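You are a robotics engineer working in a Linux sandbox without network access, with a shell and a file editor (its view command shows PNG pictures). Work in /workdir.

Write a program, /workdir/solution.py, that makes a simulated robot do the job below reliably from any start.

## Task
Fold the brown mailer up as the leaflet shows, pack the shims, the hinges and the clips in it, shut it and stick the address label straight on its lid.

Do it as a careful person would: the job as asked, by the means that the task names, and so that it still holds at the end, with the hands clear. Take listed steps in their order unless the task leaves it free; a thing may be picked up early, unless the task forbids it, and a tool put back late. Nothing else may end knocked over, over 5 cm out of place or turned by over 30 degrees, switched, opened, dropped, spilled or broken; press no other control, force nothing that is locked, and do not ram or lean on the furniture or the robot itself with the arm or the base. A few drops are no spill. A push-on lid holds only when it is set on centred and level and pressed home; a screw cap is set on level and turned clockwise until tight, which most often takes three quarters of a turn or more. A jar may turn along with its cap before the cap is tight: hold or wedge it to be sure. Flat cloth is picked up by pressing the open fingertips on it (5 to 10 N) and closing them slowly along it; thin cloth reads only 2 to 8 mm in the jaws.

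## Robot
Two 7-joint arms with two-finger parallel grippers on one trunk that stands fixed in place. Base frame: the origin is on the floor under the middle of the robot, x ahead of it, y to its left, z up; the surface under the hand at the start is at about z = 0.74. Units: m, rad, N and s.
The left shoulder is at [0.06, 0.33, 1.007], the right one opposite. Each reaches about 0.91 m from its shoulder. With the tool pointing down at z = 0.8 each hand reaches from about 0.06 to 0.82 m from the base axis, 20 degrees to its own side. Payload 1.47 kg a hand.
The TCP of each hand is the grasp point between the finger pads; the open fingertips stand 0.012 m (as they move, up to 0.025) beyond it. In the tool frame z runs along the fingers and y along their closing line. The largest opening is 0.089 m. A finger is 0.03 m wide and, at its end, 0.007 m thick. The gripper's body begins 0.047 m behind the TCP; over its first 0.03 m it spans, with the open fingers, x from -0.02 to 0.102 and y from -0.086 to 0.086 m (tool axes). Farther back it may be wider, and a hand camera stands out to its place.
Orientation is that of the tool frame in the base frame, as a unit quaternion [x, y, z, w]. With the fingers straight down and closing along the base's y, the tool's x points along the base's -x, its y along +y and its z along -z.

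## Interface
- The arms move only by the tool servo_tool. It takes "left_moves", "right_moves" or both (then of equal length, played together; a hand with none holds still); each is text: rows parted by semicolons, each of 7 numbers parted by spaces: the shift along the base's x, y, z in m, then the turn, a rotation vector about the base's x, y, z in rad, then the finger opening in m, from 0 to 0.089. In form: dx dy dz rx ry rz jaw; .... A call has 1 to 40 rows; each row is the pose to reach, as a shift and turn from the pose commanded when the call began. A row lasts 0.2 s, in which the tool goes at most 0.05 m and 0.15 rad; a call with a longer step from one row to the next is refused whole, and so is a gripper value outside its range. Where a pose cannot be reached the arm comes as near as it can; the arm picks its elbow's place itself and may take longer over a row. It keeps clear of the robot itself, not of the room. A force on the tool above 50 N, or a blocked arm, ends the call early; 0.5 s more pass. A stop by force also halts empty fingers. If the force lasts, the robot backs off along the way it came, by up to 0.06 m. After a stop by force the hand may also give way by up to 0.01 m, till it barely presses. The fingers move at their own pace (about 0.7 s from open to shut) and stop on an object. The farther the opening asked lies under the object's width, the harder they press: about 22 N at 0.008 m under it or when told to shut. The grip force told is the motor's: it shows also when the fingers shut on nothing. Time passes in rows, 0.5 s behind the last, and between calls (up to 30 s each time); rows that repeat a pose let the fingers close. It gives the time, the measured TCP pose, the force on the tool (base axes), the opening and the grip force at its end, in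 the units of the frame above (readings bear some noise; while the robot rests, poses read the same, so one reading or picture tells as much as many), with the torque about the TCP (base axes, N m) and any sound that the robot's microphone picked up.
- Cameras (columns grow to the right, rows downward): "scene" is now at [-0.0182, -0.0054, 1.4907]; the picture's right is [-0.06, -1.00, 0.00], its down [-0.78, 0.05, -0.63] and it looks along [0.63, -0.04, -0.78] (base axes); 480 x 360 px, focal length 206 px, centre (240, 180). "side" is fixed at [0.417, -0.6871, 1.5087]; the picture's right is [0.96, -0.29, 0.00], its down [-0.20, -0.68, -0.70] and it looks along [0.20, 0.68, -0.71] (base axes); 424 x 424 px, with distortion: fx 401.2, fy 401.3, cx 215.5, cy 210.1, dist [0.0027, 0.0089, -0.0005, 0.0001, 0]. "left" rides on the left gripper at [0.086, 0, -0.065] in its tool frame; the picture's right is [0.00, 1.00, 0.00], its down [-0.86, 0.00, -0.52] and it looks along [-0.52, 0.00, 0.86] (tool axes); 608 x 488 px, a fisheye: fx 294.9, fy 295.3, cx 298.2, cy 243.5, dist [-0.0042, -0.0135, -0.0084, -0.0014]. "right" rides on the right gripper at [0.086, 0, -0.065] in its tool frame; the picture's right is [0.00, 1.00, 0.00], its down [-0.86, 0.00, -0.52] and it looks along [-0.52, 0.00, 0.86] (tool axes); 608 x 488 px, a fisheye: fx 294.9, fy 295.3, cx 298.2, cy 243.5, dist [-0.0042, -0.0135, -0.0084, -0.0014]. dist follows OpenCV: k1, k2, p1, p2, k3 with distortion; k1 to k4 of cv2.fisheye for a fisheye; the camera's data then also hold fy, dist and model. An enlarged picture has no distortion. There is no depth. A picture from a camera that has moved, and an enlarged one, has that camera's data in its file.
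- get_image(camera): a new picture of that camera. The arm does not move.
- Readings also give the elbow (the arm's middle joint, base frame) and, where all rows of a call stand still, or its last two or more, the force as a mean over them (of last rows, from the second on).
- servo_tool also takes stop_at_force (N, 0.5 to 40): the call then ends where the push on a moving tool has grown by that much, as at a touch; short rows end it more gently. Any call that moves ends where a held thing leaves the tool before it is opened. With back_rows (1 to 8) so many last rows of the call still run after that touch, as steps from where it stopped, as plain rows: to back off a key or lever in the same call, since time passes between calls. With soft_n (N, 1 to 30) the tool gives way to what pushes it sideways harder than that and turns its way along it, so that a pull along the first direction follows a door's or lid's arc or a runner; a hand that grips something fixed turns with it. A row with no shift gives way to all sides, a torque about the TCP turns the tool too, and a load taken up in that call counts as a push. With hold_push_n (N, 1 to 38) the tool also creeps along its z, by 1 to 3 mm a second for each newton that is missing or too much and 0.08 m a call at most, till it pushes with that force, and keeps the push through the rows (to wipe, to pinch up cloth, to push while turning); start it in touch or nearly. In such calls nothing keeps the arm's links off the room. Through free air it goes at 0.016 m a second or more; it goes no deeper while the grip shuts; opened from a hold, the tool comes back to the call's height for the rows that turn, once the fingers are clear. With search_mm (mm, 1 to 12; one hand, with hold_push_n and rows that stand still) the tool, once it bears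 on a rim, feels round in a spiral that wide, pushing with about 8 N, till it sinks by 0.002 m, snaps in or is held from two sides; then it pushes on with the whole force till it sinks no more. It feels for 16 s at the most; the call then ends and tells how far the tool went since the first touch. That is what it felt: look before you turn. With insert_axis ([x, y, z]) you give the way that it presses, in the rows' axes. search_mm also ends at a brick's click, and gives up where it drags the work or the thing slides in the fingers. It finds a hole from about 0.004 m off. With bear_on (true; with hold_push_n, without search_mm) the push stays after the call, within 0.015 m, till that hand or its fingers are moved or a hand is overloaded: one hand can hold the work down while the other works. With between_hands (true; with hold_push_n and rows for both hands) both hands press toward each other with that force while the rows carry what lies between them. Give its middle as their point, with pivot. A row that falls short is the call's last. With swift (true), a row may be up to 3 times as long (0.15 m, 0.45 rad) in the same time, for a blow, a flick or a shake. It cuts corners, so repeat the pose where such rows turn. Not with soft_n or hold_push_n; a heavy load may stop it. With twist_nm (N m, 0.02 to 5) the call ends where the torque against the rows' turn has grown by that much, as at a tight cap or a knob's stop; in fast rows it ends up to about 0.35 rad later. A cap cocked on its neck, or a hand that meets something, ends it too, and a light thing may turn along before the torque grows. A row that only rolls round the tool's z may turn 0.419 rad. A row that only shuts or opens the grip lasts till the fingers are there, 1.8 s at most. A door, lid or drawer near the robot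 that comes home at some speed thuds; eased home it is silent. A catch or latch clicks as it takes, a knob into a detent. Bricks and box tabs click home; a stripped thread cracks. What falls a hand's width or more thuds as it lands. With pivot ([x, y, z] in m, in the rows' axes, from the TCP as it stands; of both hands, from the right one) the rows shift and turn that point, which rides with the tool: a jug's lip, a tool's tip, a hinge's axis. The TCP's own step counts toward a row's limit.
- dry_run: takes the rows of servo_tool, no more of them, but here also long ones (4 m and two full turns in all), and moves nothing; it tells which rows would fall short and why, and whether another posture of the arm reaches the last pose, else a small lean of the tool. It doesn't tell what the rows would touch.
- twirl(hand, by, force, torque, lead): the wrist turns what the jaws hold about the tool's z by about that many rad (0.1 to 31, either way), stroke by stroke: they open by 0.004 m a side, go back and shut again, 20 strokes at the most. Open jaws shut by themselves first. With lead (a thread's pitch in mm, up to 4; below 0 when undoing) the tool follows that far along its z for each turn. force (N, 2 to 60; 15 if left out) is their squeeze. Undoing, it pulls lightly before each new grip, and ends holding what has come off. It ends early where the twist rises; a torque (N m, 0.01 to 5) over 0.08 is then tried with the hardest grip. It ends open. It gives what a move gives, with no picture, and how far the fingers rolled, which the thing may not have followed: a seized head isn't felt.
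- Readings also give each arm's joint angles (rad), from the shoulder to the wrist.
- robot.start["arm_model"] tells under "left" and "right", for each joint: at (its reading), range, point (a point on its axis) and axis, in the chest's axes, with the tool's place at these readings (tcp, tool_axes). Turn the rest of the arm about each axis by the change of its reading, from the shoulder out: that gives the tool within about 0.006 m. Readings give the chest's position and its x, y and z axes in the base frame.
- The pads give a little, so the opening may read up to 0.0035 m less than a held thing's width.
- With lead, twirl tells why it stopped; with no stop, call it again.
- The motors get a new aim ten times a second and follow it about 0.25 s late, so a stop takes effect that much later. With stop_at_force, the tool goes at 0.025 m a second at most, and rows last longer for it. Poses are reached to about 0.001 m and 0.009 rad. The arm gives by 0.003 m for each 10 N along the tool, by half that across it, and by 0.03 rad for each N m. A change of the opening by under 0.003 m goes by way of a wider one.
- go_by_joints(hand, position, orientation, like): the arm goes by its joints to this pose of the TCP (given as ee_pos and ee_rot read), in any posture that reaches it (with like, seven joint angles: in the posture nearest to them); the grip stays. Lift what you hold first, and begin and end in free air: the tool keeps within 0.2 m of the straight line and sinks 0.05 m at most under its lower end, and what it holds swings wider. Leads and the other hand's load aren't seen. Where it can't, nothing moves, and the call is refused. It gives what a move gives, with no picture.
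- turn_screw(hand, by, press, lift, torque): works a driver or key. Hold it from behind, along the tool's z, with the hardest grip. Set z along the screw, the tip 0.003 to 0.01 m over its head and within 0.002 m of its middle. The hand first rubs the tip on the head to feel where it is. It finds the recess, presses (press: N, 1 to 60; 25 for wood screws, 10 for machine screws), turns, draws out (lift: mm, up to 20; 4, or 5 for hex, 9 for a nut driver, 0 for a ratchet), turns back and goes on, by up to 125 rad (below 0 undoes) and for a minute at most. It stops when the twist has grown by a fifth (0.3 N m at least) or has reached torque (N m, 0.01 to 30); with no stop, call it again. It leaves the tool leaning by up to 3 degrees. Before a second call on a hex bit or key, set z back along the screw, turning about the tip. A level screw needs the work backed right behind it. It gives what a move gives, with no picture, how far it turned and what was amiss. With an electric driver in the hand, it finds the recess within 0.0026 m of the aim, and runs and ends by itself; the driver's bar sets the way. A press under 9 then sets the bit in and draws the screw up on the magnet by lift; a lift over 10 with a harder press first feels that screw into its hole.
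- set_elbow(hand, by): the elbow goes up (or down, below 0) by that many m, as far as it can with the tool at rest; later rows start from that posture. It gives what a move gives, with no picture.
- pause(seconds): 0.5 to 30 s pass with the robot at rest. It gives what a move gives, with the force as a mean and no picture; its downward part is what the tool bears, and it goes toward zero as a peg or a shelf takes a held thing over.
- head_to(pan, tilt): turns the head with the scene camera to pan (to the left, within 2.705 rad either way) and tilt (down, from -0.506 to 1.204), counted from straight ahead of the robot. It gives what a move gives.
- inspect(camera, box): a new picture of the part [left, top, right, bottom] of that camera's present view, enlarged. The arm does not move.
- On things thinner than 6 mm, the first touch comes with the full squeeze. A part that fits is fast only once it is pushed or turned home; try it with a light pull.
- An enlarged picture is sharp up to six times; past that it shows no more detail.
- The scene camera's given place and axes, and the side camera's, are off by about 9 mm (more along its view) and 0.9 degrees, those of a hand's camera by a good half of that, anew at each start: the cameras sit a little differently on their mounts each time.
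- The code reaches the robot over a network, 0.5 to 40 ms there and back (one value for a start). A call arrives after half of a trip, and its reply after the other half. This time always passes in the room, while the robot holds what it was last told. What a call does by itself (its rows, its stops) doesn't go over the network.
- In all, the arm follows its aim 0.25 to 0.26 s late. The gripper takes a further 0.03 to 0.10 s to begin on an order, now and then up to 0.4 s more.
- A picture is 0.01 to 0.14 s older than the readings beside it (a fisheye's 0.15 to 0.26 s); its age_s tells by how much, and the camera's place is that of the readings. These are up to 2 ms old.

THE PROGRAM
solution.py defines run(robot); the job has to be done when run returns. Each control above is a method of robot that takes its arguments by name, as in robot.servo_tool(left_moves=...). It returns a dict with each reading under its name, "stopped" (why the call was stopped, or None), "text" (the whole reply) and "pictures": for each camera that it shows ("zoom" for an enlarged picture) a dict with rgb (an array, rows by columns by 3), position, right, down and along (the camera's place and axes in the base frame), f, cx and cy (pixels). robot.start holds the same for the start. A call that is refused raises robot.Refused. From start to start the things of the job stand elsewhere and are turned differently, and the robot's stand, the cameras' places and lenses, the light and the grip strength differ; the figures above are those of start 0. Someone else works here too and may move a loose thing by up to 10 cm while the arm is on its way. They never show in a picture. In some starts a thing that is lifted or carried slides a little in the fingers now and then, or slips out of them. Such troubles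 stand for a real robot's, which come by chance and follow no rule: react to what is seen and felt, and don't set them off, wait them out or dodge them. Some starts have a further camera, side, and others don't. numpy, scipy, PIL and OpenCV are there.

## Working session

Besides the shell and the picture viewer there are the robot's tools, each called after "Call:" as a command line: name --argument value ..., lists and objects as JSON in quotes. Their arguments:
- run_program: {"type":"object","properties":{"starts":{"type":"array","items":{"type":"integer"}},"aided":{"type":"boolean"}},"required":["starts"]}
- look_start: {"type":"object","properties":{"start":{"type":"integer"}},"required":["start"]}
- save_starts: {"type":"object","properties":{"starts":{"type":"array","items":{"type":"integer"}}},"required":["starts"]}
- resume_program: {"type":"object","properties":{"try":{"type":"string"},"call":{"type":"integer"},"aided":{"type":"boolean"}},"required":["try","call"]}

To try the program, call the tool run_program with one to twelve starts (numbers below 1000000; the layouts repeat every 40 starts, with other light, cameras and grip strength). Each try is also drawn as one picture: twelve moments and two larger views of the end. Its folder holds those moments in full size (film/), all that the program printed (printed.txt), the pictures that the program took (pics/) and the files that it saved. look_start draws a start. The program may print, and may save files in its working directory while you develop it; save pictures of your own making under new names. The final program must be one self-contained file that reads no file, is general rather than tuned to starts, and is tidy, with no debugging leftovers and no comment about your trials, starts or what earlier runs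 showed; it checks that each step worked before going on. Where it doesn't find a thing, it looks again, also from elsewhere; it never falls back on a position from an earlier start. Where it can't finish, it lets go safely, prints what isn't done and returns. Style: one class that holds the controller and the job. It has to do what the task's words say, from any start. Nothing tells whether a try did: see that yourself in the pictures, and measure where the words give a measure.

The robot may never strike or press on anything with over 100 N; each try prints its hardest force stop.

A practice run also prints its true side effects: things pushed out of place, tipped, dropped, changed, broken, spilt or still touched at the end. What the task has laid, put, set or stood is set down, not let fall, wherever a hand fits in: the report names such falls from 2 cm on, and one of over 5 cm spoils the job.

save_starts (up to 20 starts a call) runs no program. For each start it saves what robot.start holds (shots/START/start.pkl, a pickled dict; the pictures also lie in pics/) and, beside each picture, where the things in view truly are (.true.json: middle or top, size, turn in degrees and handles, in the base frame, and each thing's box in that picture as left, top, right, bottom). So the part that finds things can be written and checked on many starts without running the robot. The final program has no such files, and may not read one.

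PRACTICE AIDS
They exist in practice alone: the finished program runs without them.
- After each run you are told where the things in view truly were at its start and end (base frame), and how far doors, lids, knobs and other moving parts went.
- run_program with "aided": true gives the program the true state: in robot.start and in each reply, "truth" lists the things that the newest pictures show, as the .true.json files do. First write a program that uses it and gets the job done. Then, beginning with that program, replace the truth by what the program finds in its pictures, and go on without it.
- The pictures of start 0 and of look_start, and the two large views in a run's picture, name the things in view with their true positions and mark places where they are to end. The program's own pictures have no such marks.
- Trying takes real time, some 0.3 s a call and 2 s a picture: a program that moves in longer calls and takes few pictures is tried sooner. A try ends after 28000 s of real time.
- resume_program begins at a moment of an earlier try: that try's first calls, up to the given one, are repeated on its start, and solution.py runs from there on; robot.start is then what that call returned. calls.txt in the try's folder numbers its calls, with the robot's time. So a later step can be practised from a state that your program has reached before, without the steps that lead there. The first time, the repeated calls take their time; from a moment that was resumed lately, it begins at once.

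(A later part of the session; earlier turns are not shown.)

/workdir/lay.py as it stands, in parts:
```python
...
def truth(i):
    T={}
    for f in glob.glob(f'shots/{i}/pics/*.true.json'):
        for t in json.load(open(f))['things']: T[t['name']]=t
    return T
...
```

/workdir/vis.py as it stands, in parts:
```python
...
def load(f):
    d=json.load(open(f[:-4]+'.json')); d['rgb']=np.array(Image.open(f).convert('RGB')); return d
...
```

Call:
run_program --starts '[4,12,16,35,37,29,24,9]' --aided true

```text
start 4: the program crashed; ended at 24 s after 20 calls; force stops 0; side effects: none; picture: runs/073_start4/film.png
truly, at the start (base frame, m): brown mailer middle [0.555, -0.03, 0.741], turned -60.0 degrees; shims middle [0.818, 0.312, 0.748], turned -10.0 degrees; brown mailer inside top [0.559, -0.028, 0.743], turned -60.0 degrees; hinges middle [0.503, 0.256, 0.748], turned 14.0 degrees; clips middle [0.699, 0.327, 0.748], turned 106.0 degrees; address label middle [0.69, -0.441, 0.815], turned -97.0 degrees; brown mailer front wall middle [0.476, -0.075, 0.741], turned to 0.0 degrees (shut 90.0, open 0.0); brown mailer right front ear middle [0.536, -0.178, 0.741], turned to -0.0 degrees (shut 90.0, open 0.0); brown mailer left front ear middle [0.418, 0.03, 0.741], turned to -0.0 degrees (shut 90.0, open 0.0); brown mailer right outer wall middle [0.622, -0.147, 0.741], turned to -0.0 degrees (shut 90.0, open 0.0); brown mailer left outer wall middle [0.489, 0.087, 0.741], turned to -0.0 degrees (shut 90.0, open 0.0); brown mailer right wall top middle [0.641, -0.181, 0.741], turned to 0.0 degrees (shut 90.0, open 0.0); brown mailer back wall middle [0.635, 0.015, 0.741], turned to -0.0 degrees (shut 90.0, open 0.0); brown mailer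 left wall top middle [0.47, 0.121, 0.741], turned to 0.0 degrees (shut 90.0, open 0.0); brown mailer right inner wall middle [0.66, -0.215, 0.741], turned to 0.0 degrees (shut 90.0, open 0.0); brown mailer right back ear middle [0.693, -0.09, 0.741], turned to 0.0 degrees (shut 90.0, open 0.0)
truly, at the end (base frame, m): brown mailer middle [0.555, -0.03, 0.741], turned -60.0 degrees; shims middle [0.818, 0.312, 0.748], turned -10.0 degrees; brown mailer inside top [0.559, -0.028, 0.743], turned -60.0 degrees; hinges middle [0.503, 0.256, 0.748], turned 14.0 degrees; clips middle [0.699, 0.327, 0.748], turned 106.0 degrees; address label middle [0.69, -0.441, 0.815], turned -97.0 degrees; label feeder middle [0.737, -0.447, 0.777], turned -97.0 degrees; brown mailer left lid wing middle [0.657, 0.158, 0.741], turned to 0.0 degrees (shut 90.0, open 0.0); brown mailer tuck flap middle [0.788, 0.102, 0.741], turned to -0.0 degrees (shut 90.0, open 0.0); brown mailer right inner wall middle [0.66, -0.215, 0.741], turned to 0.0 degrees (shut 90.0, open 0.0); brown mailer lid middle [0.713, 0.06, 0.741], turned to -0.0 degrees (shut 90.0, open 0.0); brown mailer right wall top middle [0.641, -0.181, 0.741], turned to 0.0 degrees (shut 90.0, open 0.0); brown mailer left back ear middle [0.575, 0.119, 0.741], turned to 0.0 degrees (shut 90.0, open 0.0); brown mailer right outer wall middle [0.622, -0.147, 0.741], turned to -0.0 degrees (shut 90.0, open 0.0); brown mailer right front ear middle [0.536, -0.178, 0.741], turned to -0.0 degrees (shut 90.0, open 0.0); brown mailer back wall middle [0.635, 0.015, 0.741], turned to -0.0 degrees (shut 90.0, open 0.0)
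truly, parts that move: brown mailer front wall turns from 90 (shut) to 0 (open) degrees: 0 at the start, 0 to 0 on the way, 0 at the end; brown mailer right front ear turns from 90 (shut) to 0 (open) degrees: -0 at the start, -0 to -0 on the way, -0 at the end; brown mailer left front ear turns from 90 (shut) to 0 (open) degrees: -0 at the start, -0 to -0 on the way, -0 at the end; brown mailer right outer wall turns from 90 (shut) to 0 (open) degrees: -0 at the start, -0 to -0 on the way, -0 at the end; brown mailer left outer wall turns from 90 (shut) to 0 (open) degrees: -0 at the start, -0 to -0 on the way, -0 at the end; brown mailer right wall top turns from 90 (shut) to 0 (open) degrees: 0 at the start, 0 to 0 on the way, 0 at the end; brown mailer back wall turns from 90 (shut) to 0 (open) degrees: -0 at the start, -0 to -0 on the way, -0 at the end; brown mailer left wall top turns from 90 (shut) to 0 (open) degrees: 0 at the start, 0 to 0 on the way, 0 at the end
   ! ['left hand out of reach, approached as far as the arm can: row 7 (row 7: the arm is stretched; short by 0.007 m and 0.035 rad)']  ['left hand out of reach, approached as far as the arm can: row 7 (row 7: the arm is stretched; short by 0.007 m and 0.035 rad)']
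Traceback (most recent call last):
  File "solution.py", line 565, in run
    s.go({L:D(u=p[1],v=p[0],z=120,a=-90),R:D(u=-lab[1],v=lab[0],z=190,a=-90)}); robot.pause(seconds=0.5)
    ~~~~^^^^^^^^^^^^^^^^^^^^^^^^^^^^^^^^^^^^^^^^^^^^^^^^^^^^^^^^^^^^^^^^^^^^^^
  File "solution.py", line 507, in go
    else: Job.go(s, moves, **k)
          ~~~~~~^^^^^^^^^^^^^^^
  File "solution.py", line 135, in go
    return self.play({h: r + r[-1:] * rest for h, r in rows.items()}, **options)
           ~~~~~~~~~^^^^^^^^^^^^^^^^^^^^^^^^^^^^^^^^^^^^^^^^^^^^^^^^^^^^^^^^^^^^
  File "solution.py", line 170, in play
    raise Trouble('a move was cut short: ' + (why or short[0]))
<run_path>.Trouble: a move was cut short: left hand out of reach, approached as far as the arm can: row 7 (row 7: the arm is stretched; short by 0.007 m and 0.035 rad)

start 12: the program crashed; ended at 27 s after 26 calls; force stops 0; side effects: none; picture: runs/073_start12/film.png
truly, at the start (base frame, m): brown mailer middle [0.557, -0.055, 0.741], turned -177.0 degrees; shims middle [0.524, 0.346, 0.748], turned -174.0 degrees; brown mailer inside top [0.557, -0.059, 0.743], turned -177.0 degrees; hinges middle [0.6, 0.251, 0.748], turned 27.0 degrees; clips middle [0.443, 0.169, 0.748], turned -5.0 degrees; address label middle [0.374, -0.389, 0.815], turned -89.0 degrees; brown mailer right back ear middle [0.442, -0.152, 0.741], turned to 0.0 degrees (shut 90.0, open 0.0); brown mailer right lid wing middle [0.453, -0.242, 0.741], turned to 0.0 degrees (shut 90.0, open 0.0); brown mailer right outer wall middle [0.422, -0.062, 0.741], turned to -0.0 degrees (shut 90.0, open 0.0); brown mailer right wall top middle [0.383, -0.064, 0.741], turned to -0.0 degrees (shut 90.0, open 0.0); label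 feeder middle [0.422, -0.388, 0.777], turned -89.0 degrees; brown mailer right inner wall middle [0.344, -0.067, 0.741], turned to -0.0 degrees (shut 90.0, open 0.0); brown mailer back wall middle [0.561, -0.147, 0.741], turned to -0.0 degrees (shut 90.0, open 0.0); brown mailer lid middle [0.566, -0.236, 0.741], turned to -0.0 degrees (shut 90.0, open 0.0); brown mailer tuck flap middle [0.571, -0.323, 0.741], turned to -0.0 degrees (shut 90.0, open 0.0); brown mailer right front ear middle [0.432, 0.028, 0.741], turned to -0.0 degrees (shut 90.0, open 0.0)
truly, at the end (base frame, m): brown mailer middle [0.557, -0.055, 0.741], turned -177.0 degrees; shims middle [0.524, 0.346, 0.748], turned -174.0 degrees; brown mailer inside top [0.557, -0.059, 0.743], turned -177.0 degrees; hinges middle [0.6, 0.251, 0.748], turned 27.0 degrees; clips middle [0.443, 0.169, 0.748], turned -5.0 degrees; address label middle [0.374, -0.389, 0.815], turned -89.0 degrees; brown mailer right front ear middle [0.432, 0.028, 0.741], turned to -0.0 degrees (shut 90.0, open 0.0); label feeder middle [0.422, -0.388, 0.777], turned -89.0 degrees; brown mailer front wall middle [0.552, 0.036, 0.741], turned to 0.0 degrees (shut 90.0, open 0.0); brown mailer right outer wall middle [0.422, -0.062, 0.741], turned to -0.0 degrees (shut 90.0, open 0.0); brown mailer right wall top middle [0.383, -0.064, 0.741], turned to -0.0 degrees (shut 90.0, open 0.0); brown mailer right lid wing middle [0.453, -0.242, 0.741], turned to 0.0 degrees (shut 90.0, open 0.0); brown mailer right inner wall middle [0.344, -0.067, 0.741], turned to -0.0 degrees (shut 90.0, open 0.0); brown mailer left front ear middle [0.671, 0.041, 0.741], turned to -0.0 degrees (shut 90.0, open 0.0); brown mailer tuck flap middle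 [0.571, -0.323, 0.741], turned to -0.0 degrees (shut 90.0, open 0.0); brown mailer lid middle [0.566, -0.236, 0.741], turned to -0.0 degrees (shut 90.0, open 0.0)
truly, parts that move: brown mailer right back ear turns from 90 (shut) to 0 (open) degrees: 0 at the start, 0 to 0 on the way, 0 at the end; brown mailer right lid wing turns from 90 (shut) to 0 (open) degrees: 0 at the start, 0 to 0 on the way, 0 at the end; brown mailer right outer wall turns from 90 (shut) to 0 (open) degrees: -0 at the start, -0 to -0 on the way, -0 at the end; brown mailer right wall top turns from 90 (shut) to 0 (open) degrees: -0 at the start, -0 to -0 on the way, -0 at the end; brown mailer right inner wall turns from 90 (shut) to 0 (open) degrees: -0 at the start, -0 to -0 on the way, -0 at the end; brown mailer back wall turns from 90 (shut) to 0 (open) degrees: -0 at the start, -0 to -0 on the way, -0 at the end; brown mailer lid turns from 90 (shut) to 0 (open) degrees: -0 at the start, -0 to -0 on the way, -0 at the end; brown mailer tuck flap turns from 90 (shut) to 0 (open) degrees: -0 at the start, -0 to -0 on the way, -0 at the end
Traceback (most recent call last):
  File "solution.py", line 569, in run
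    pickle.dump(data,open('data.pkl','wb')); print(s.last['clock'])
                                                   ~~~~~~^^^^^^^^^
KeyError: 'clock'

start 16: the program crashed; ended at 28 s after 26 calls; force stops 0; side effects: none; picture: runs/073_start16/film.png
truly, at the start (base frame, m): brown mailer middle [0.54, -0.094, 0.741], turned 85.0 degrees; shims middle [0.422, 0.166, 0.748], turned 140.0 degrees; brown mailer inside top [0.536, -0.093, 0.743], turned 85.0 degrees; hinges middle [0.727, 0.239, 0.748], turned -55.0 degrees; clips middle [0.635, 0.365, 0.748], turned 61.0 degrees; address label middle [0.445, -0.421, 0.815], turned -89.0 degrees; brown mailer left back ear middle [0.441, -0.206, 0.741], turned to 0.0 degrees (shut 90.0, open 0.0); brown mailer back wall middle [0.449, -0.087, 0.741], turned to -0.0 degrees (shut 90.0, open 0.0); brown mailer right back ear middle [0.46, 0.033, 0.741], turned to 0.0 degrees (shut 90.0, open 0.0); brown mailer right inner wall middle [0.557, 0.118, 0.741], turned to 0.0 degrees (shut 90.0, open 0.0); brown mailer right lid wing middle [0.369, 0.034, 0.741], turned to 0.0 degrees (shut 90.0, open 0.0); brown mailer right wall top middle [0.554, 0.08, 0.741], turned to 0.0 degrees (shut 90.0, open 0.0); brown mailer left lid wing middle [0.351, -0.193, 0.741], turned to 0.0 degrees (shut 90.0, open 0.0); brown mailer lid middle [0.359, -0.079, 0.741], turned to -0.0 degrees (shut 90.0, open 0.0); brown mailer left outer wall middle [0.53, -0.228, 0.741], turned to -0.0 degrees (shut 90.0, open 0.0); brown mailer right outer wall middle [0.551, 0.04, 0.741], turned to -0.0 degrees (shut 90.0, open 0.0)
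truly, at the end (base frame, m): brown mailer middle [0.54, -0.094, 0.741], turned 85.0 degrees; shims middle [0.422, 0.166, 0.748], turned 140.0 degrees; brown mailer inside top [0.536, -0.093, 0.743], turned 85.0 degrees; hinges middle [0.727, 0.239, 0.748], turned -55.0 degrees; clips middle [0.635, 0.365, 0.748], turned 61.0 degrees; address label middle [0.445, -0.421, 0.815], turned -89.0 degrees; label feeder middle [0.493, -0.42, 0.777], turned -89.0 degrees; brown mailer left inner wall middle [0.523, -0.306, 0.741], turned to 0.0 degrees (shut 90.0, open 0.0); brown mailer left wall top middle [0.526, -0.267, 0.741], turned to 0.0 degrees (shut 90.0, open 0.0); brown mailer right inner wall middle [0.557, 0.118, 0.741], turned to 0.0 degrees (shut 90.0, open 0.0); brown mailer left outer wall middle [0.53, -0.228, 0.741], turned to -0.0 degrees (shut 90.0, open 0.0); brown mailer left back ear middle [0.441, -0.206, 0.741], turned to 0.0 degrees (shut 90.0, open 0.0); brown mailer right wall top middle [0.554, 0.08, 0.741], turned to 0.0 degrees (shut 90.0, open 0.0); brown mailer left lid wing middle [0.351, -0.193, 0.741], turned to 0.0 degrees (shut 90.0, open 0.0); brown mailer left front ear middle [0.62, -0.22, 0.741], turned to -0.0 degrees (shut 90.0, open 0.0); brown mailer right outer wall middle [0.551, 0.04, 0.741], turned to -0.0 degrees (shut 90.0, open 0.0)
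truly, parts that move: brown mailer left back ear turns from 90 (shut) to 0 (open) degrees: 0 at the start, 0 to 0 on the way, 0 at the end; brown mailer back wall turns from 90 (shut) to 0 (open) degrees: -0 at the start, -0 to -0 on the way, -0 at the end; brown mailer right back ear turns from 90 (shut) to 0 (open) degrees: 0 at the start, 0 to 0 on the way, 0 at the end; brown mailer right inner wall turns from 90 (shut) to 0 (open) degrees: 0 at the start, 0 to 0 on the way, 0 at the end; brown mailer right lid wing turns from 90 (shut) to 0 (open) degrees: 0 at the start, 0 to 0 on the way, 0 at the end; brown mailer right wall top turns from 90 (shut) to 0 (open) degrees: 0 at the start, 0 to 0 on the way, 0 at the end; brown mailer left lid wing turns from 90 (shut) to 0 (open) degrees: 0 at the start, 0 to 0 on the way, 0 at the end; brown mailer lid turns from 90 (shut) to 0 (open) degrees: -0 at the start, -0 to -0 on the way, -0 at the end
Traceback (most recent call last):
  File "solution.py", line 569, in run
    pickle.dump(data,open('data.pkl','wb')); print(s.last['clock'])
                                                   ~~~~~~^^^^^^^^^
KeyError: 'clock'

start 35: the program crashed; ended at 28 s after 26 calls; force stops 0; side effects: none; picture: runs/073_start35/film.png
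truly, at the start (base frame, m): brown mailer middle [0.453, -0.132, 0.741], turned -108.0 degrees; shims middle [0.509, 0.185, 0.748], turned 56.0 degrees; brown mailer inside top [0.457, -0.133, 0.743], turned -108.0 degrees; hinges middle [0.761, 0.027, 0.748], turned -170.0 degrees; clips middle [0.627, 0.085, 0.748], turned 72.0 degrees; address label middle [0.554, -0.652, 0.815], turned -96.0 degrees; brown mailer right inner wall middle [0.388, -0.334, 0.741], turned to 0.0 degrees (shut 90.0, open 0.0); brown mailer right wall top middle [0.4, -0.298, 0.741], turned to 0.0 degrees (shut 90.0, open 0.0); brown mailer right outer wall middle [0.412, -0.26, 0.741], turned to -0.0 degrees (shut 90.0, open 0.0); brown mailer right back ear middle [0.503, -0.274, 0.741], turned to 0.0 degrees (shut 90.0, open 0.0); brown mailer right front ear middle [0.331, -0.219, 0.741], turned to -0.0 degrees (shut 90.0, open 0.0); brown mailer right lid wing middle [0.591, -0.296, 0.741], turned to 0.0 degrees (shut 90.0, open 0.0); brown mailer back wall middle [0.541, -0.16, 0.741], turned to -0.0 degrees (shut 90.0, open 0.0); brown mailer front wall middle [0.366, -0.104, 0.741], turned to 0.0 degrees (shut 90.0, open 0.0); brown mailer lid middle [0.626, -0.187, 0.741], turned to -0.0 degrees (shut 90.0, open 0.0); brown mailer tuck flap middle [0.708, -0.214, 0.741], turned to -0.0 degrees (shut 90.0, open 0.0)
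truly, at the end (base frame, m): brown mailer middle [0.453, -0.132, 0.741], turned -108.0 degrees; shims middle [0.509, 0.185, 0.748], turned 56.0 degrees; brown mailer inside top [0.457, -0.133, 0.743], turned -108.0 degrees; hinges middle [0.761, 0.027, 0.748], turned -170.0 degrees; clips middle [0.627, 0.085, 0.748], turned 72.0 degrees; address label middle [0.554, -0.652, 0.815], turned -96.0 degrees; brown mailer left inner wall middle [0.518, 0.07, 0.741], turned to 0.0 degrees (shut 90.0, open 0.0); brown mailer left wall top middle [0.506, 0.034, 0.741], turned to 0.0 degrees (shut 90.0, open 0.0); brown mailer left back ear middle [0.576, -0.046, 0.741], turned to 0.0 degrees (shut 90.0, open 0.0); brown mailer left outer wall middle [0.494, -0.004, 0.741], turned to -0.0 degrees (shut 90.0, open 0.0); label feeder middle [0.602, -0.657, 0.777], turned -96.0 degrees; brown mailer left lid wing middle [0.66, -0.079, 0.741], turned to 0.0 degrees (shut 90.0, open 0.0); brown mailer left front ear middle [0.404, 0.009, 0.741], turned to -0.0 degrees (shut 90.0, open 0.0); brown mailer back wall middle [0.541, -0.16, 0.741], turned to -0.0 degrees (shut 90.0, open 0.0); brown mailer lid middle [0.626, -0.187, 0.741], turned to -0.0 degrees (shut 90.0, open 0.0); brown mailer tuck flap middle [0.708, -0.214, 0.741], turned to -0.0 degrees (shut 90.0, open 0.0)
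truly, parts that move: brown mailer right inner wall turns from 90 (shut) to 0 (open) degrees: 0 at the start, 0 to 0 on the way, 0 at the end; brown mailer right wall top turns from 90 (shut) to 0 (open) degrees: 0 at the start, 0 to 0 on the way, 0 at the end; brown mailer right outer wall turns from 90 (shut) to 0 (open) degrees: -0 at the start, -0 to -0 on the way, -0 at the end; brown mailer right back ear turns from 90 (shut) to 0 (open) degrees: 0 at the start, 0 to 0 on the way, 0 at the end; brown mailer right front ear turns from 90 (shut) to 0 (open) degrees: -0 at the start, -0 to -0 on the way, -0 at the end; brown mailer right lid wing turns from 90 (shut) to 0 (open) degrees: 0 at the start, 0 to 0 on the way, 0 at the end; brown mailer back wall turns from 90 (shut) to 0 (open) degrees: -0 at the start, -0 to -0 on the way, -0 at the end; brown mailer front wall turns from 90 (shut) to 0 (open) degrees: 0 at the start, 0 to 0 on the way, 0 at the end
Traceback (most recent call last):
  File "solution.py", line 569, in run
    pickle.dump(data,open('data.pkl','wb')); print(s.last['clock'])
                                                   ~~~~~~^^^^^^^^^
KeyError: 'clock'

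start 37: the program crashed; ended at 28 s after 26 calls; force stops 0; side effects: none; picture: runs/073_start37/film.png
truly, at the start (base frame, m): brown mailer middle [0.639, -0.15, 0.741], turned 111.0 degrees; shims middle [0.577, 0.176, 0.748], turned 180.0 degrees; brown mailer inside top [0.635, -0.151, 0.743], turned 111.0 degrees; hinges middle [0.831, 0.102, 0.748], turned 123.0 degrees; clips middle [0.7, 0.248, 0.748], turned -95.0 degrees; address label middle [0.505, -0.478, 0.815], turned -93.0 degrees; brown mailer lid middle [0.469, -0.214, 0.741], turned to -0.0 degrees (shut 90.0, open 0.0); brown mailer tuck flap middle [0.388, -0.244, 0.741], turned to -0.0 degrees (shut 90.0, open 0.0); brown mailer right lid wing middle [0.43, -0.107, 0.741], turned to 0.0 degrees (shut 90.0, open 0.0); brown mailer back wall middle [0.553, -0.182, 0.741], turned to -0.0 degrees (shut 90.0, open 0.0); brown mailer left lid wing middle [0.51, -0.32, 0.741], turned to 0.0 degrees (shut 90.0, open 0.0); brown mailer right back ear middle [0.513, -0.069, 0.741], turned to 0.0 degrees (shut 90.0, open 0.0); brown mailer left back ear middle [0.597, -0.293, 0.741], turned to 0.0 degrees (shut 90.0, open 0.0); brown mailer right outer wall middle [0.592, -0.024, 0.741], turned to -0.0 degrees (shut 90.0, open 0.0); brown mailer right wall top middle [0.578, 0.013, 0.741], turned to 0.0 degrees (shut 90.0, open 0.0); brown mailer left outer wall middle [0.686, -0.276, 0.741], turned to -0.0 degrees (shut 90.0, open 0.0)
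truly, at the end (base frame, m): brown mailer middle [0.639, -0.15, 0.741], turned 111.0 degrees; shims middle [0.577, 0.176, 0.748], turned 180.0 degrees; brown mailer inside top [0.635, -0.151, 0.743], turned 111.0 degrees; hinges middle [0.831, 0.102, 0.748], turned 123.0 degrees; clips middle [0.7, 0.248, 0.748], turned -95.0 degrees; address label middle [0.505, -0.478, 0.815], turned -93.0 degrees; label feeder middle [0.553, -0.481, 0.777], turned -93.0 degrees; brown mailer right inner wall middle [0.564, 0.049, 0.741], turned to 0.0 degrees (shut 90.0, open 0.0); brown mailer left lid wing middle [0.51, -0.32, 0.741], turned to 0.0 degrees (shut 90.0, open 0.0); brown mailer right front ear middle [0.681, -0.006, 0.741], turned to -0.0 degrees (shut 90.0, open 0.0); brown mailer right wall top middle [0.578, 0.013, 0.741], turned to 0.0 degrees (shut 90.0, open 0.0); brown mailer left back ear middle [0.597, -0.293, 0.741], turned to 0.0 degrees (shut 90.0, open 0.0); brown mailer right outer wall middle [0.592, -0.024, 0.741], turned to -0.0 degrees (shut 90.0, open 0.0); brown mailer left inner wall middle [0.714, -0.349, 0.741], turned to 0.0 degrees (shut 90.0, open 0.0); brown mailer left wall top middle [0.7, -0.313, 0.741], turned to 0.0 degrees (shut 90.0, open 0.0); brown mailer tuck flap middle [0.388, -0.244, 0.741], turned to -0.0 degrees (shut 90.0, open 0.0)
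truly, parts that move: brown mailer lid turns from 90 (shut) to 0 (open) degrees: -0 at the start, -0 to -0 on the way, -0 at the end; brown mailer tuck flap turns from 90 (shut) to 0 (open) degrees: -0 at the start, -0 to -0 on the way, -0 at the end; brown mailer right lid wing turns from 90 (shut) to 0 (open) degrees: 0 at the start, 0 to 0 on the way, 0 at the end; brown mailer back wall turns from 90 (shut) to 0 (open) degrees: -0 at the start, -0 to -0 on the way, -0 at the end; brown mailer left lid wing turns from 90 (shut) to 0 (open) degrees: 0 at the start, 0 to 0 on the way, 0 at the end; brown mailer right back ear turns from 90 (shut) to 0 (open) degrees: 0 at the start, 0 to 0 on the way, 0 at the end; brown mailer left back ear turns from 90 (shut) to 0 (open) degrees: 0 at the start, 0 to 0 on the way, 0 at the end; brown mailer right outer wall turns from 90 (shut) to 0 (open) degrees: -0 at the start, -0 to -0 on the way, -0 at the end
Traceback (most recent call last):
  File "solution.py", line 569, in run
    pickle.dump(data,open('data.pkl','wb')); print(s.last['clock'])
                                                   ~~~~~~^^^^^^^^^
KeyError: 'clock'

start 29: the program crashed; ended at 27 s after 26 calls; force stops 0; side effects: none; picture: runs/073_start29/film.png
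truly, at the start (base frame, m): brown mailer middle [0.442, -0.034, 0.741], turned -101.0 degrees; shims middle [0.419, 0.238, 0.748], turned 65.0 degrees; brown mailer inside top [0.446, -0.035, 0.743], turned -101.0 degrees; hinges middle [0.698, 0.329, 0.748], turned 118.0 degrees; clips middle [0.468, 0.387, 0.748], turned 31.0 degrees; address label middle [0.426, -0.371, 0.815], turned -121.0 degrees; brown mailer left inner wall middle [0.484, 0.174, 0.741], turned to 0.0 degrees (shut 90.0, open 0.0); brown mailer left wall top middle [0.476, 0.136, 0.741], turned to 0.0 degrees (shut 90.0, open 0.0); brown mailer right front ear middle [0.33, -0.134, 0.741], turned to -0.0 degrees (shut 90.0, open 0.0); brown mailer front wall middle [0.352, -0.016, 0.741], turned to -0.0 degrees (shut 90.0, open 0.0); brown mailer left front ear middle [0.377, 0.101, 0.741], turned to -0.0 degrees (shut 90.0, open 0.0); brown mailer left outer wall middle [0.468, 0.098, 0.741], turned to -0.0 degrees (shut 90.0, open 0.0); brown mailer right outer wall middle [0.415, -0.166, 0.741], turned to -0.0 degrees (shut 90.0, open 0.0); brown mailer right wall top middle [0.408, -0.205, 0.741], turned to 0.0 degrees (shut 90.0, open 0.0); brown mailer right back ear middle [0.507, -0.169, 0.741], turned to 0.0 degrees (shut 90.0, open 0.0); brown mailer back wall middle [0.532, -0.052, 0.741], turned to -0.0 degrees (shut 90.0, open 0.0)
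truly, at the end (base frame, m): brown mailer middle [0.442, -0.034, 0.741], turned -101.0 degrees; shims middle [0.419, 0.238, 0.748], turned 65.0 degrees; brown mailer inside top [0.446, -0.035, 0.743], turned -101.0 degrees; hinges middle [0.698, 0.329, 0.748], turned 118.0 degrees; clips middle [0.468, 0.387, 0.748], turned 31.0 degrees; address label middle [0.426, -0.371, 0.815], turned -121.0 degrees; label feeder middle [0.467, -0.395, 0.777], turned -121.0 degrees; brown mailer left inner wall middle [0.484, 0.174, 0.741], turned to 0.0 degrees (shut 90.0, open 0.0); brown mailer right inner wall middle [0.4, -0.243, 0.741], turned to 0.0 degrees (shut 90.0, open 0.0); brown mailer left wall top middle [0.476, 0.136, 0.741], turned to 0.0 degrees (shut 90.0, open 0.0); brown mailer right wall top middle [0.408, -0.205, 0.741], turned to 0.0 degrees (shut 90.0, open 0.0); brown mailer right outer wall middle [0.415, -0.166, 0.741], turned to -0.0 degrees (shut 90.0, open 0.0); brown mailer left outer wall middle [0.468, 0.098, 0.741], turned to -0.0 degrees (shut 90.0, open 0.0); brown mailer right back ear middle [0.507, -0.169, 0.741], turned to 0.0 degrees (shut 90.0, open 0.0); brown mailer left front ear middle [0.377, 0.101, 0.741], turned to -0.0 degrees (shut 90.0, open 0.0); brown mailer right lid wing middle [0.597, -0.181, 0.741], turned to 0.0 degrees (shut 90.0, open 0.0)
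truly, parts that move: brown mailer left inner wall turns from 90 (shut) to 0 (open) degrees: 0 at the start, 0 to 0 on the way, 0 at the end; brown mailer left wall top turns from 90 (shut) to 0 (open) degrees: 0 at the start, 0 to 0 on the way, 0 at the end; brown mailer right front ear turns from 90 (shut) to 0 (open) degrees: -0 at the start, -0 to -0 on the way, -0 at the end; brown mailer front wall turns from 90 (shut) to 0 (open) degrees: -0 at the start, -0 to -0 on the way, -0 at the end; brown mailer left front ear turns from 90 (shut) to 0 (open) degrees: -0 at the start, -0 to -0 on the way, -0 at the end; brown mailer left outer wall turns from 90 (shut) to 0 (open) degrees: -0 at the start, -0 to -0 on the way, -0 at the end; brown mailer right outer wall turns from 90 (shut) to 0 (open) degrees: -0 at the start, -0 to -0 on the way, -0 at the end; brown mailer right wall top turns from 90 (shut) to 0 (open) degrees: 0 at the start, 0 to 0 on the way, 0 at the end
Traceback (most recent call last):
  File "solution.py", line 569, in run
    pickle.dump(data,open('data.pkl','wb')); print(s.last['clock'])
                                                   ~~~~~~^^^^^^^^^
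KeyError: 'clock'

start 24: the program crashed; ended at 29 s after 26 calls; force stops 0; side effects: none; picture: runs/073_start24/film.png
truly, at the start (base frame, m): brown mailer middle [0.579, -0.105, 0.741], turned -57.0 degrees; shims middle [0.505, 0.238, 0.748], turned 135.0 degrees; brown mailer inside top [0.583, -0.103, 0.743], turned -57.0 degrees; hinges middle [0.598, 0.386, 0.748], turned -114.0 degrees; clips middle [0.722, 0.357, 0.748], turned -172.0 degrees; address label middle [0.523, -0.455, 0.815], turned -87.0 degrees; brown mailer front wall middle [0.503, -0.155, 0.741], turned to 0.0 degrees (shut 90.0, open 0.0); brown mailer left lid wing middle [0.668, 0.09, 0.741], turned to 0.0 degrees (shut 90.0, open 0.0); brown mailer left front ear middle [0.438, -0.054, 0.741], turned to -0.0 degrees (shut 90.0, open 0.0); brown mailer left back ear middle [0.589, 0.045, 0.741], turned to 0.0 degrees (shut 90.0, open 0.0); brown mailer right front ear middle [0.57, -0.254, 0.741], turned to -0.0 degrees (shut 90.0, open 0.0); brown mailer left inner wall middle [0.462, 0.073, 0.741], turned to -0.0 degrees (shut 90.0, open 0.0); brown mailer left outer wall middle [0.505, 0.008, 0.741], turned to -0.0 degrees (shut 90.0, open 0.0); brown mailer left wall top middle [0.484, 0.04, 0.741], turned to -0.0 degrees (shut 90.0, open 0.0); brown mailer right outer wall middle [0.653, -0.217, 0.741], turned to -0.0 degrees (shut 90.0, open 0.0); brown mailer back wall middle [0.656, -0.054, 0.741], turned to -0.0 degrees (shut 90.0, open 0.0)
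truly, at the end (base frame, m): brown mailer middle [0.579, -0.105, 0.741], turned -57.0 degrees; shims middle [0.505, 0.238, 0.748], turned 135.0 degrees; brown mailer inside top [0.583, -0.103, 0.743], turned -57.0 degrees; hinges middle [0.598, 0.386, 0.748], turned -114.0 degrees; clips middle [0.722, 0.357, 0.748], turned -172.0 degrees; address label middle [0.523, -0.455, 0.815], turned -87.0 degrees; label feeder middle [0.571, -0.453, 0.777], turned -87.0 degrees; brown mailer left lid wing middle [0.668, 0.09, 0.741], turned to 0.0 degrees (shut 90.0, open 0.0); brown mailer right front ear middle [0.57, -0.254, 0.741], turned to -0.0 degrees (shut 90.0, open 0.0); brown mailer right inner wall middle [0.696, -0.282, 0.741], turned to 0.0 degrees (shut 90.0, open 0.0); brown mailer right wall top middle [0.675, -0.25, 0.741], turned to 0.0 degrees (shut 90.0, open 0.0); brown mailer tuck flap middle [0.803, 0.043, 0.741], turned to -0.0 degrees (shut 90.0, open 0.0); brown mailer right outer wall middle [0.653, -0.217, 0.741], turned to -0.0 degrees (shut 90.0, open 0.0); brown mailer left back ear middle [0.589, 0.045, 0.741], turned to 0.0 degrees (shut 90.0, open 0.0); brown mailer front wall middle [0.503, -0.155, 0.741], turned to 0.0 degrees (shut 90.0, open 0.0); brown mailer lid middle [0.731, -0.005, 0.741], turned to -0.0 degrees (shut 90.0, open 0.0)
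truly, parts that move: brown mailer front wall turns from 90 (shut) to 0 (open) degrees: 0 at the start, 0 to 0 on the way, 0 at the end; brown mailer left lid wing turns from 90 (shut) to 0 (open) degrees: 0 at the start, 0 to 0 on the way, 0 at the end; brown mailer left front ear turns from 90 (shut) to 0 (open) degrees: -0 at the start, -0 to -0 on the way, -0 at the end; brown mailer left back ear turns from 90 (shut) to 0 (open) degrees: 0 at the start, 0 to 0 on the way, 0 at the end; brown mailer right front ear turns from 90 (shut) to 0 (open) degrees: -0 at the start, -0 to -0 on the way, -0 at the end; brown mailer left inner wall turns from 90 (shut) to 0 (open) degrees: -0 at the start, -0 to -0 on the way, -0 at the end; brown mailer left outer wall turns from 90 (shut) to 0 (open) degrees: -0 at the start, -0 to -0 on the way, -0 at the end; brown mailer left wall top turns from 90 (shut) to 0 (open) degrees: -0 at the start, -0 to -0 on the way, -0 at the end
Traceback (most recent call last):
  File "solution.py", line 569, in run
    pickle.dump(data,open('data.pkl','wb')); print(s.last['clock'])
                                                   ~~~~~~^^^^^^^^^
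KeyError: 'clock'

start 9: the program crashed; ended at 27 s after 26 calls; force stops 0; side effects: none; picture: runs/073_start9/film.png
truly, at the start (base frame, m): brown mailer middle [0.52, -0.072, 0.741], turned -85.0 degrees; shims middle [0.451, 0.306, 0.748], turned -119.0 degrees; brown mailer inside top [0.524, -0.072, 0.743], turned -85.0 degrees; hinges middle [0.624, 0.168, 0.748], turned 75.0 degrees; clips middle [0.644, 0.313, 0.748], turned 78.0 degrees; address label middle [0.488, -0.428, 0.815], turned -65.0 degrees; brown mailer right front ear middle [0.441, -0.199, 0.741], turned to -0.0 degrees (shut 90.0, open 0.0); brown mailer front wall middle [0.43, -0.08, 0.741], turned to 0.0 degrees (shut 90.0, open 0.0); brown mailer right outer wall middle [0.532, -0.206, 0.741], turned to -0.0 degrees (shut 90.0, open 0.0); brown mailer right wall top middle [0.536, -0.246, 0.741], turned to 0.0 degrees (shut 90.0, open 0.0); brown mailer right inner wall middle [0.539, -0.284, 0.741], turned to 0.0 degrees (shut 90.0, open 0.0); brown mailer right back ear middle [0.621, -0.184, 0.741], turned to 0.0 degrees (shut 90.0, open 0.0); brown mailer left front ear middle [0.42, 0.039, 0.741], turned to -0.0 degrees (shut 90.0, open 0.0); brown mailer back wall middle [0.612, -0.064, 0.741], turned to -0.0 degrees (shut 90.0, open 0.0); brown mailer left inner wall middle [0.502, 0.139, 0.741], turned to 0.0 degrees (shut 90.0, open 0.0); label feeder middle [0.532, -0.408, 0.777], turned -65.0 degrees
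truly, at the end (base frame, m): brown mailer middle [0.52, -0.072, 0.741], turned -85.0 degrees; shims middle [0.451, 0.306, 0.748], turned -119.0 degrees; brown mailer inside top [0.524, -0.072, 0.743], turned -85.0 degrees; hinges middle [0.624, 0.168, 0.748], turned 75.0 degrees; clips middle [0.694, 0.265, 0.748], turned 76.0 degrees; address label middle [0.488, -0.428, 0.815], turned -65.0 degrees; label feeder middle [0.532, -0.408, 0.777], turned -65.0 degrees; brown mailer left inner wall middle [0.502, 0.139, 0.741], turned to 0.0 degrees (shut 90.0, open 0.0); brown mailer right inner wall middle [0.539, -0.284, 0.741], turned to 0.0 degrees (shut 90.0, open 0.0); brown mailer left wall top middle [0.505, 0.101, 0.741], turned to 0.0 degrees (shut 90.0, open 0.0); brown mailer left lid wing middle [0.691, 0.057, 0.741], turned to 0.0 degrees (shut 90.0, open 0.0); brown mailer left back ear middle [0.6, 0.055, 0.741], turned to 0.0 degrees (shut 90.0, open 0.0); brown mailer right wall top middle [0.536, -0.246, 0.741], turned to 0.0 degrees (shut 90.0, open 0.0); brown mailer left outer wall middle [0.509, 0.062, 0.741], turned to -0.0 degrees (shut 90.0, open 0.0); brown mailer right outer wall middle [0.532, -0.206, 0.741], turned to -0.0 degrees (shut 90.0, open 0.0); brown mailer right front ear middle [0.441, -0.199, 0.741], turned to -0.0 degrees (shut 90.0, open 0.0)
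truly, parts that move: brown mailer right front ear turns from 90 (shut) to 0 (open) degrees: -0 at the start, -0 to -0 on the way, -0 at the end; brown mailer front wall turns from 90 (shut) to 0 (open) degrees: 0 at the start, 0 to 0 on the way, 0 at the end; brown mailer right outer wall turns from 90 (shut) to 0 (open) degrees: -0 at the start, -0 to -0 on the way, -0 at the end; brown mailer right wall top turns from 90 (shut) to 0 (open) degrees: 0 at the start, 0 to 0 on the way, 0 at the end; brown mailer right inner wall turns from 90 (shut) to 0 (open) degrees: 0 at the start, 0 to 0 on the way, 0 at the end; brown mailer right back ear turns from 90 (shut) to 0 (open) degrees: 0 at the start, 0 to 0 on the way, 0 at the end; brown mailer left front ear turns from 90 (shut) to 0 (open) degrees: -0 at the start, -0 to -0 on the way, -0 at the end; brown mailer back wall turns from 90 (shut) to 0 (open) degrees: -0 at the start, -0 to -0 on the way, -0 at the end
Traceback (most recent call last):
  File "solution.py", line 569, in run
    pickle.dump(data,open('data.pkl','wb')); print(s.last['clock'])
                                                   ~~~~~~^^^^^^^^^
KeyError: 'clock'
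```

```bash
cd /workdir && mkdir -p data && for d in runs/073_*; do n=${d##*start}; [ -f $d/data.pkl ] && cp $d/data.pkl data/$n.pkl; done; ls data; python3 -c "
import pickle,numpy as np,cv2
d=pickle.load(open('data/9.pkl','rb'))
for k,v in d.items():
    if k!='T': print(k,v['rgb'].shape,round(v['f']),[t['centre'] for t in v['truth'] if t['name']=='clips'], v.get('age_s'))
ims=[cv2.resize(d[k]['rgb'],(608,488)) for k in ('scene','zblank','zleft','zright','left0','left1','left2','right1','leftnear','leftlow','rightnear','right2')]
cv2.imwrite('tmp/m.png',np.vstack([np.hstack(ims[i:i+3]) for i in (0,3,6,9)])[...,::-1])
from lay import *
out=[]
for i in range(40):
    T=truth(i)
    for n in ('shims','hinges','clips'):
        if n in T:
            c=np.array(T[n]['centre'][:2])*1000-[60,330]; r=np.linalg.norm(c)
            if r>680: out.append((int(r),i,n,int((T[n]['yaw']-np.degrees(np.arctan2(c[1],c[0]))+90)%180-90),T[n]['centre'][:2]))
        else: print('missing',i,n)
print(sorted(out)[::-1])
"
```

```text
12.pkl
16.pkl
24.pkl
29.pkl
35.pkl
37.pkl
9.pkl
scene (360, 480, 3) 182 [[0.644, 0.313, 0.748]] 0.014
zblank (360, 480, 3) 705 [[0.644, 0.313, 0.748]] 0.021
zleft (360, 480, 3) 583 [[0.644, 0.313, 0.748]] 0.017
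zright (360, 480, 3) 583 [[0.644, 0.313, 0.748]] 0.014
left0 (488, 608, 3) 295 [[0.644, 0.313, 0.748]] 0.216
right0 (488, 608, 3) 295 [[0.644, 0.313, 0.748]] 0.197
left1 (488, 608, 3) 295 [[0.644, 0.313, 0.748]] 0.233
right1 (488, 608, 3) 295 [[0.644, 0.313, 0.748]] 0.215
left2 (488, 608, 3) 295 [[0.644, 0.313, 0.748]] 0.227
right2 (488, 608, 3) 295 [[0.644, 0.313, 0.748]] 0.185
leftnear (488, 608, 3) 295 [[0.644, 0.313, 0.748]] 0.224
rightnear (488, 608, 3) 295 [[0.644, 0.313, 0.748]] 0.206
leftlow (488, 608, 3) 295 [[0.694, 0.265, 0.748]] 0.237
[(804, 37, 'hinges', -40, [0.831, 0.102]), (763, 35, 'hinges', 33, [0.761, 0.027]), (758, 4, 'shims', -8, [0.818, 0.312]), (753, 38, 'hinges', 85, [0.808, 0.238]), (742, 17, 'clips', -33, [0.794, 0.444]), (731, 3, 'hinges', 0, [0.791, 0.336]), (715, 0, 'hinges', -46, [0.754, 0.154]), (707, 6, 'hinges', -48, [0.767, 0.313]), (706, 34, 'hinges', -1, [0.766, 0.353]), (702, 19, 'hinges', -25, [0.742, 0.163]), (695, 26, 'hinges', 58, [0.746, 0.217]), (687, 10, 'shims', 7, [0.746, 0.29]), (684, 10, 'hinges', 20, [0.728, 0.181]), (683, 1, 'hinges', -38, [0.705, 0.104])]
```

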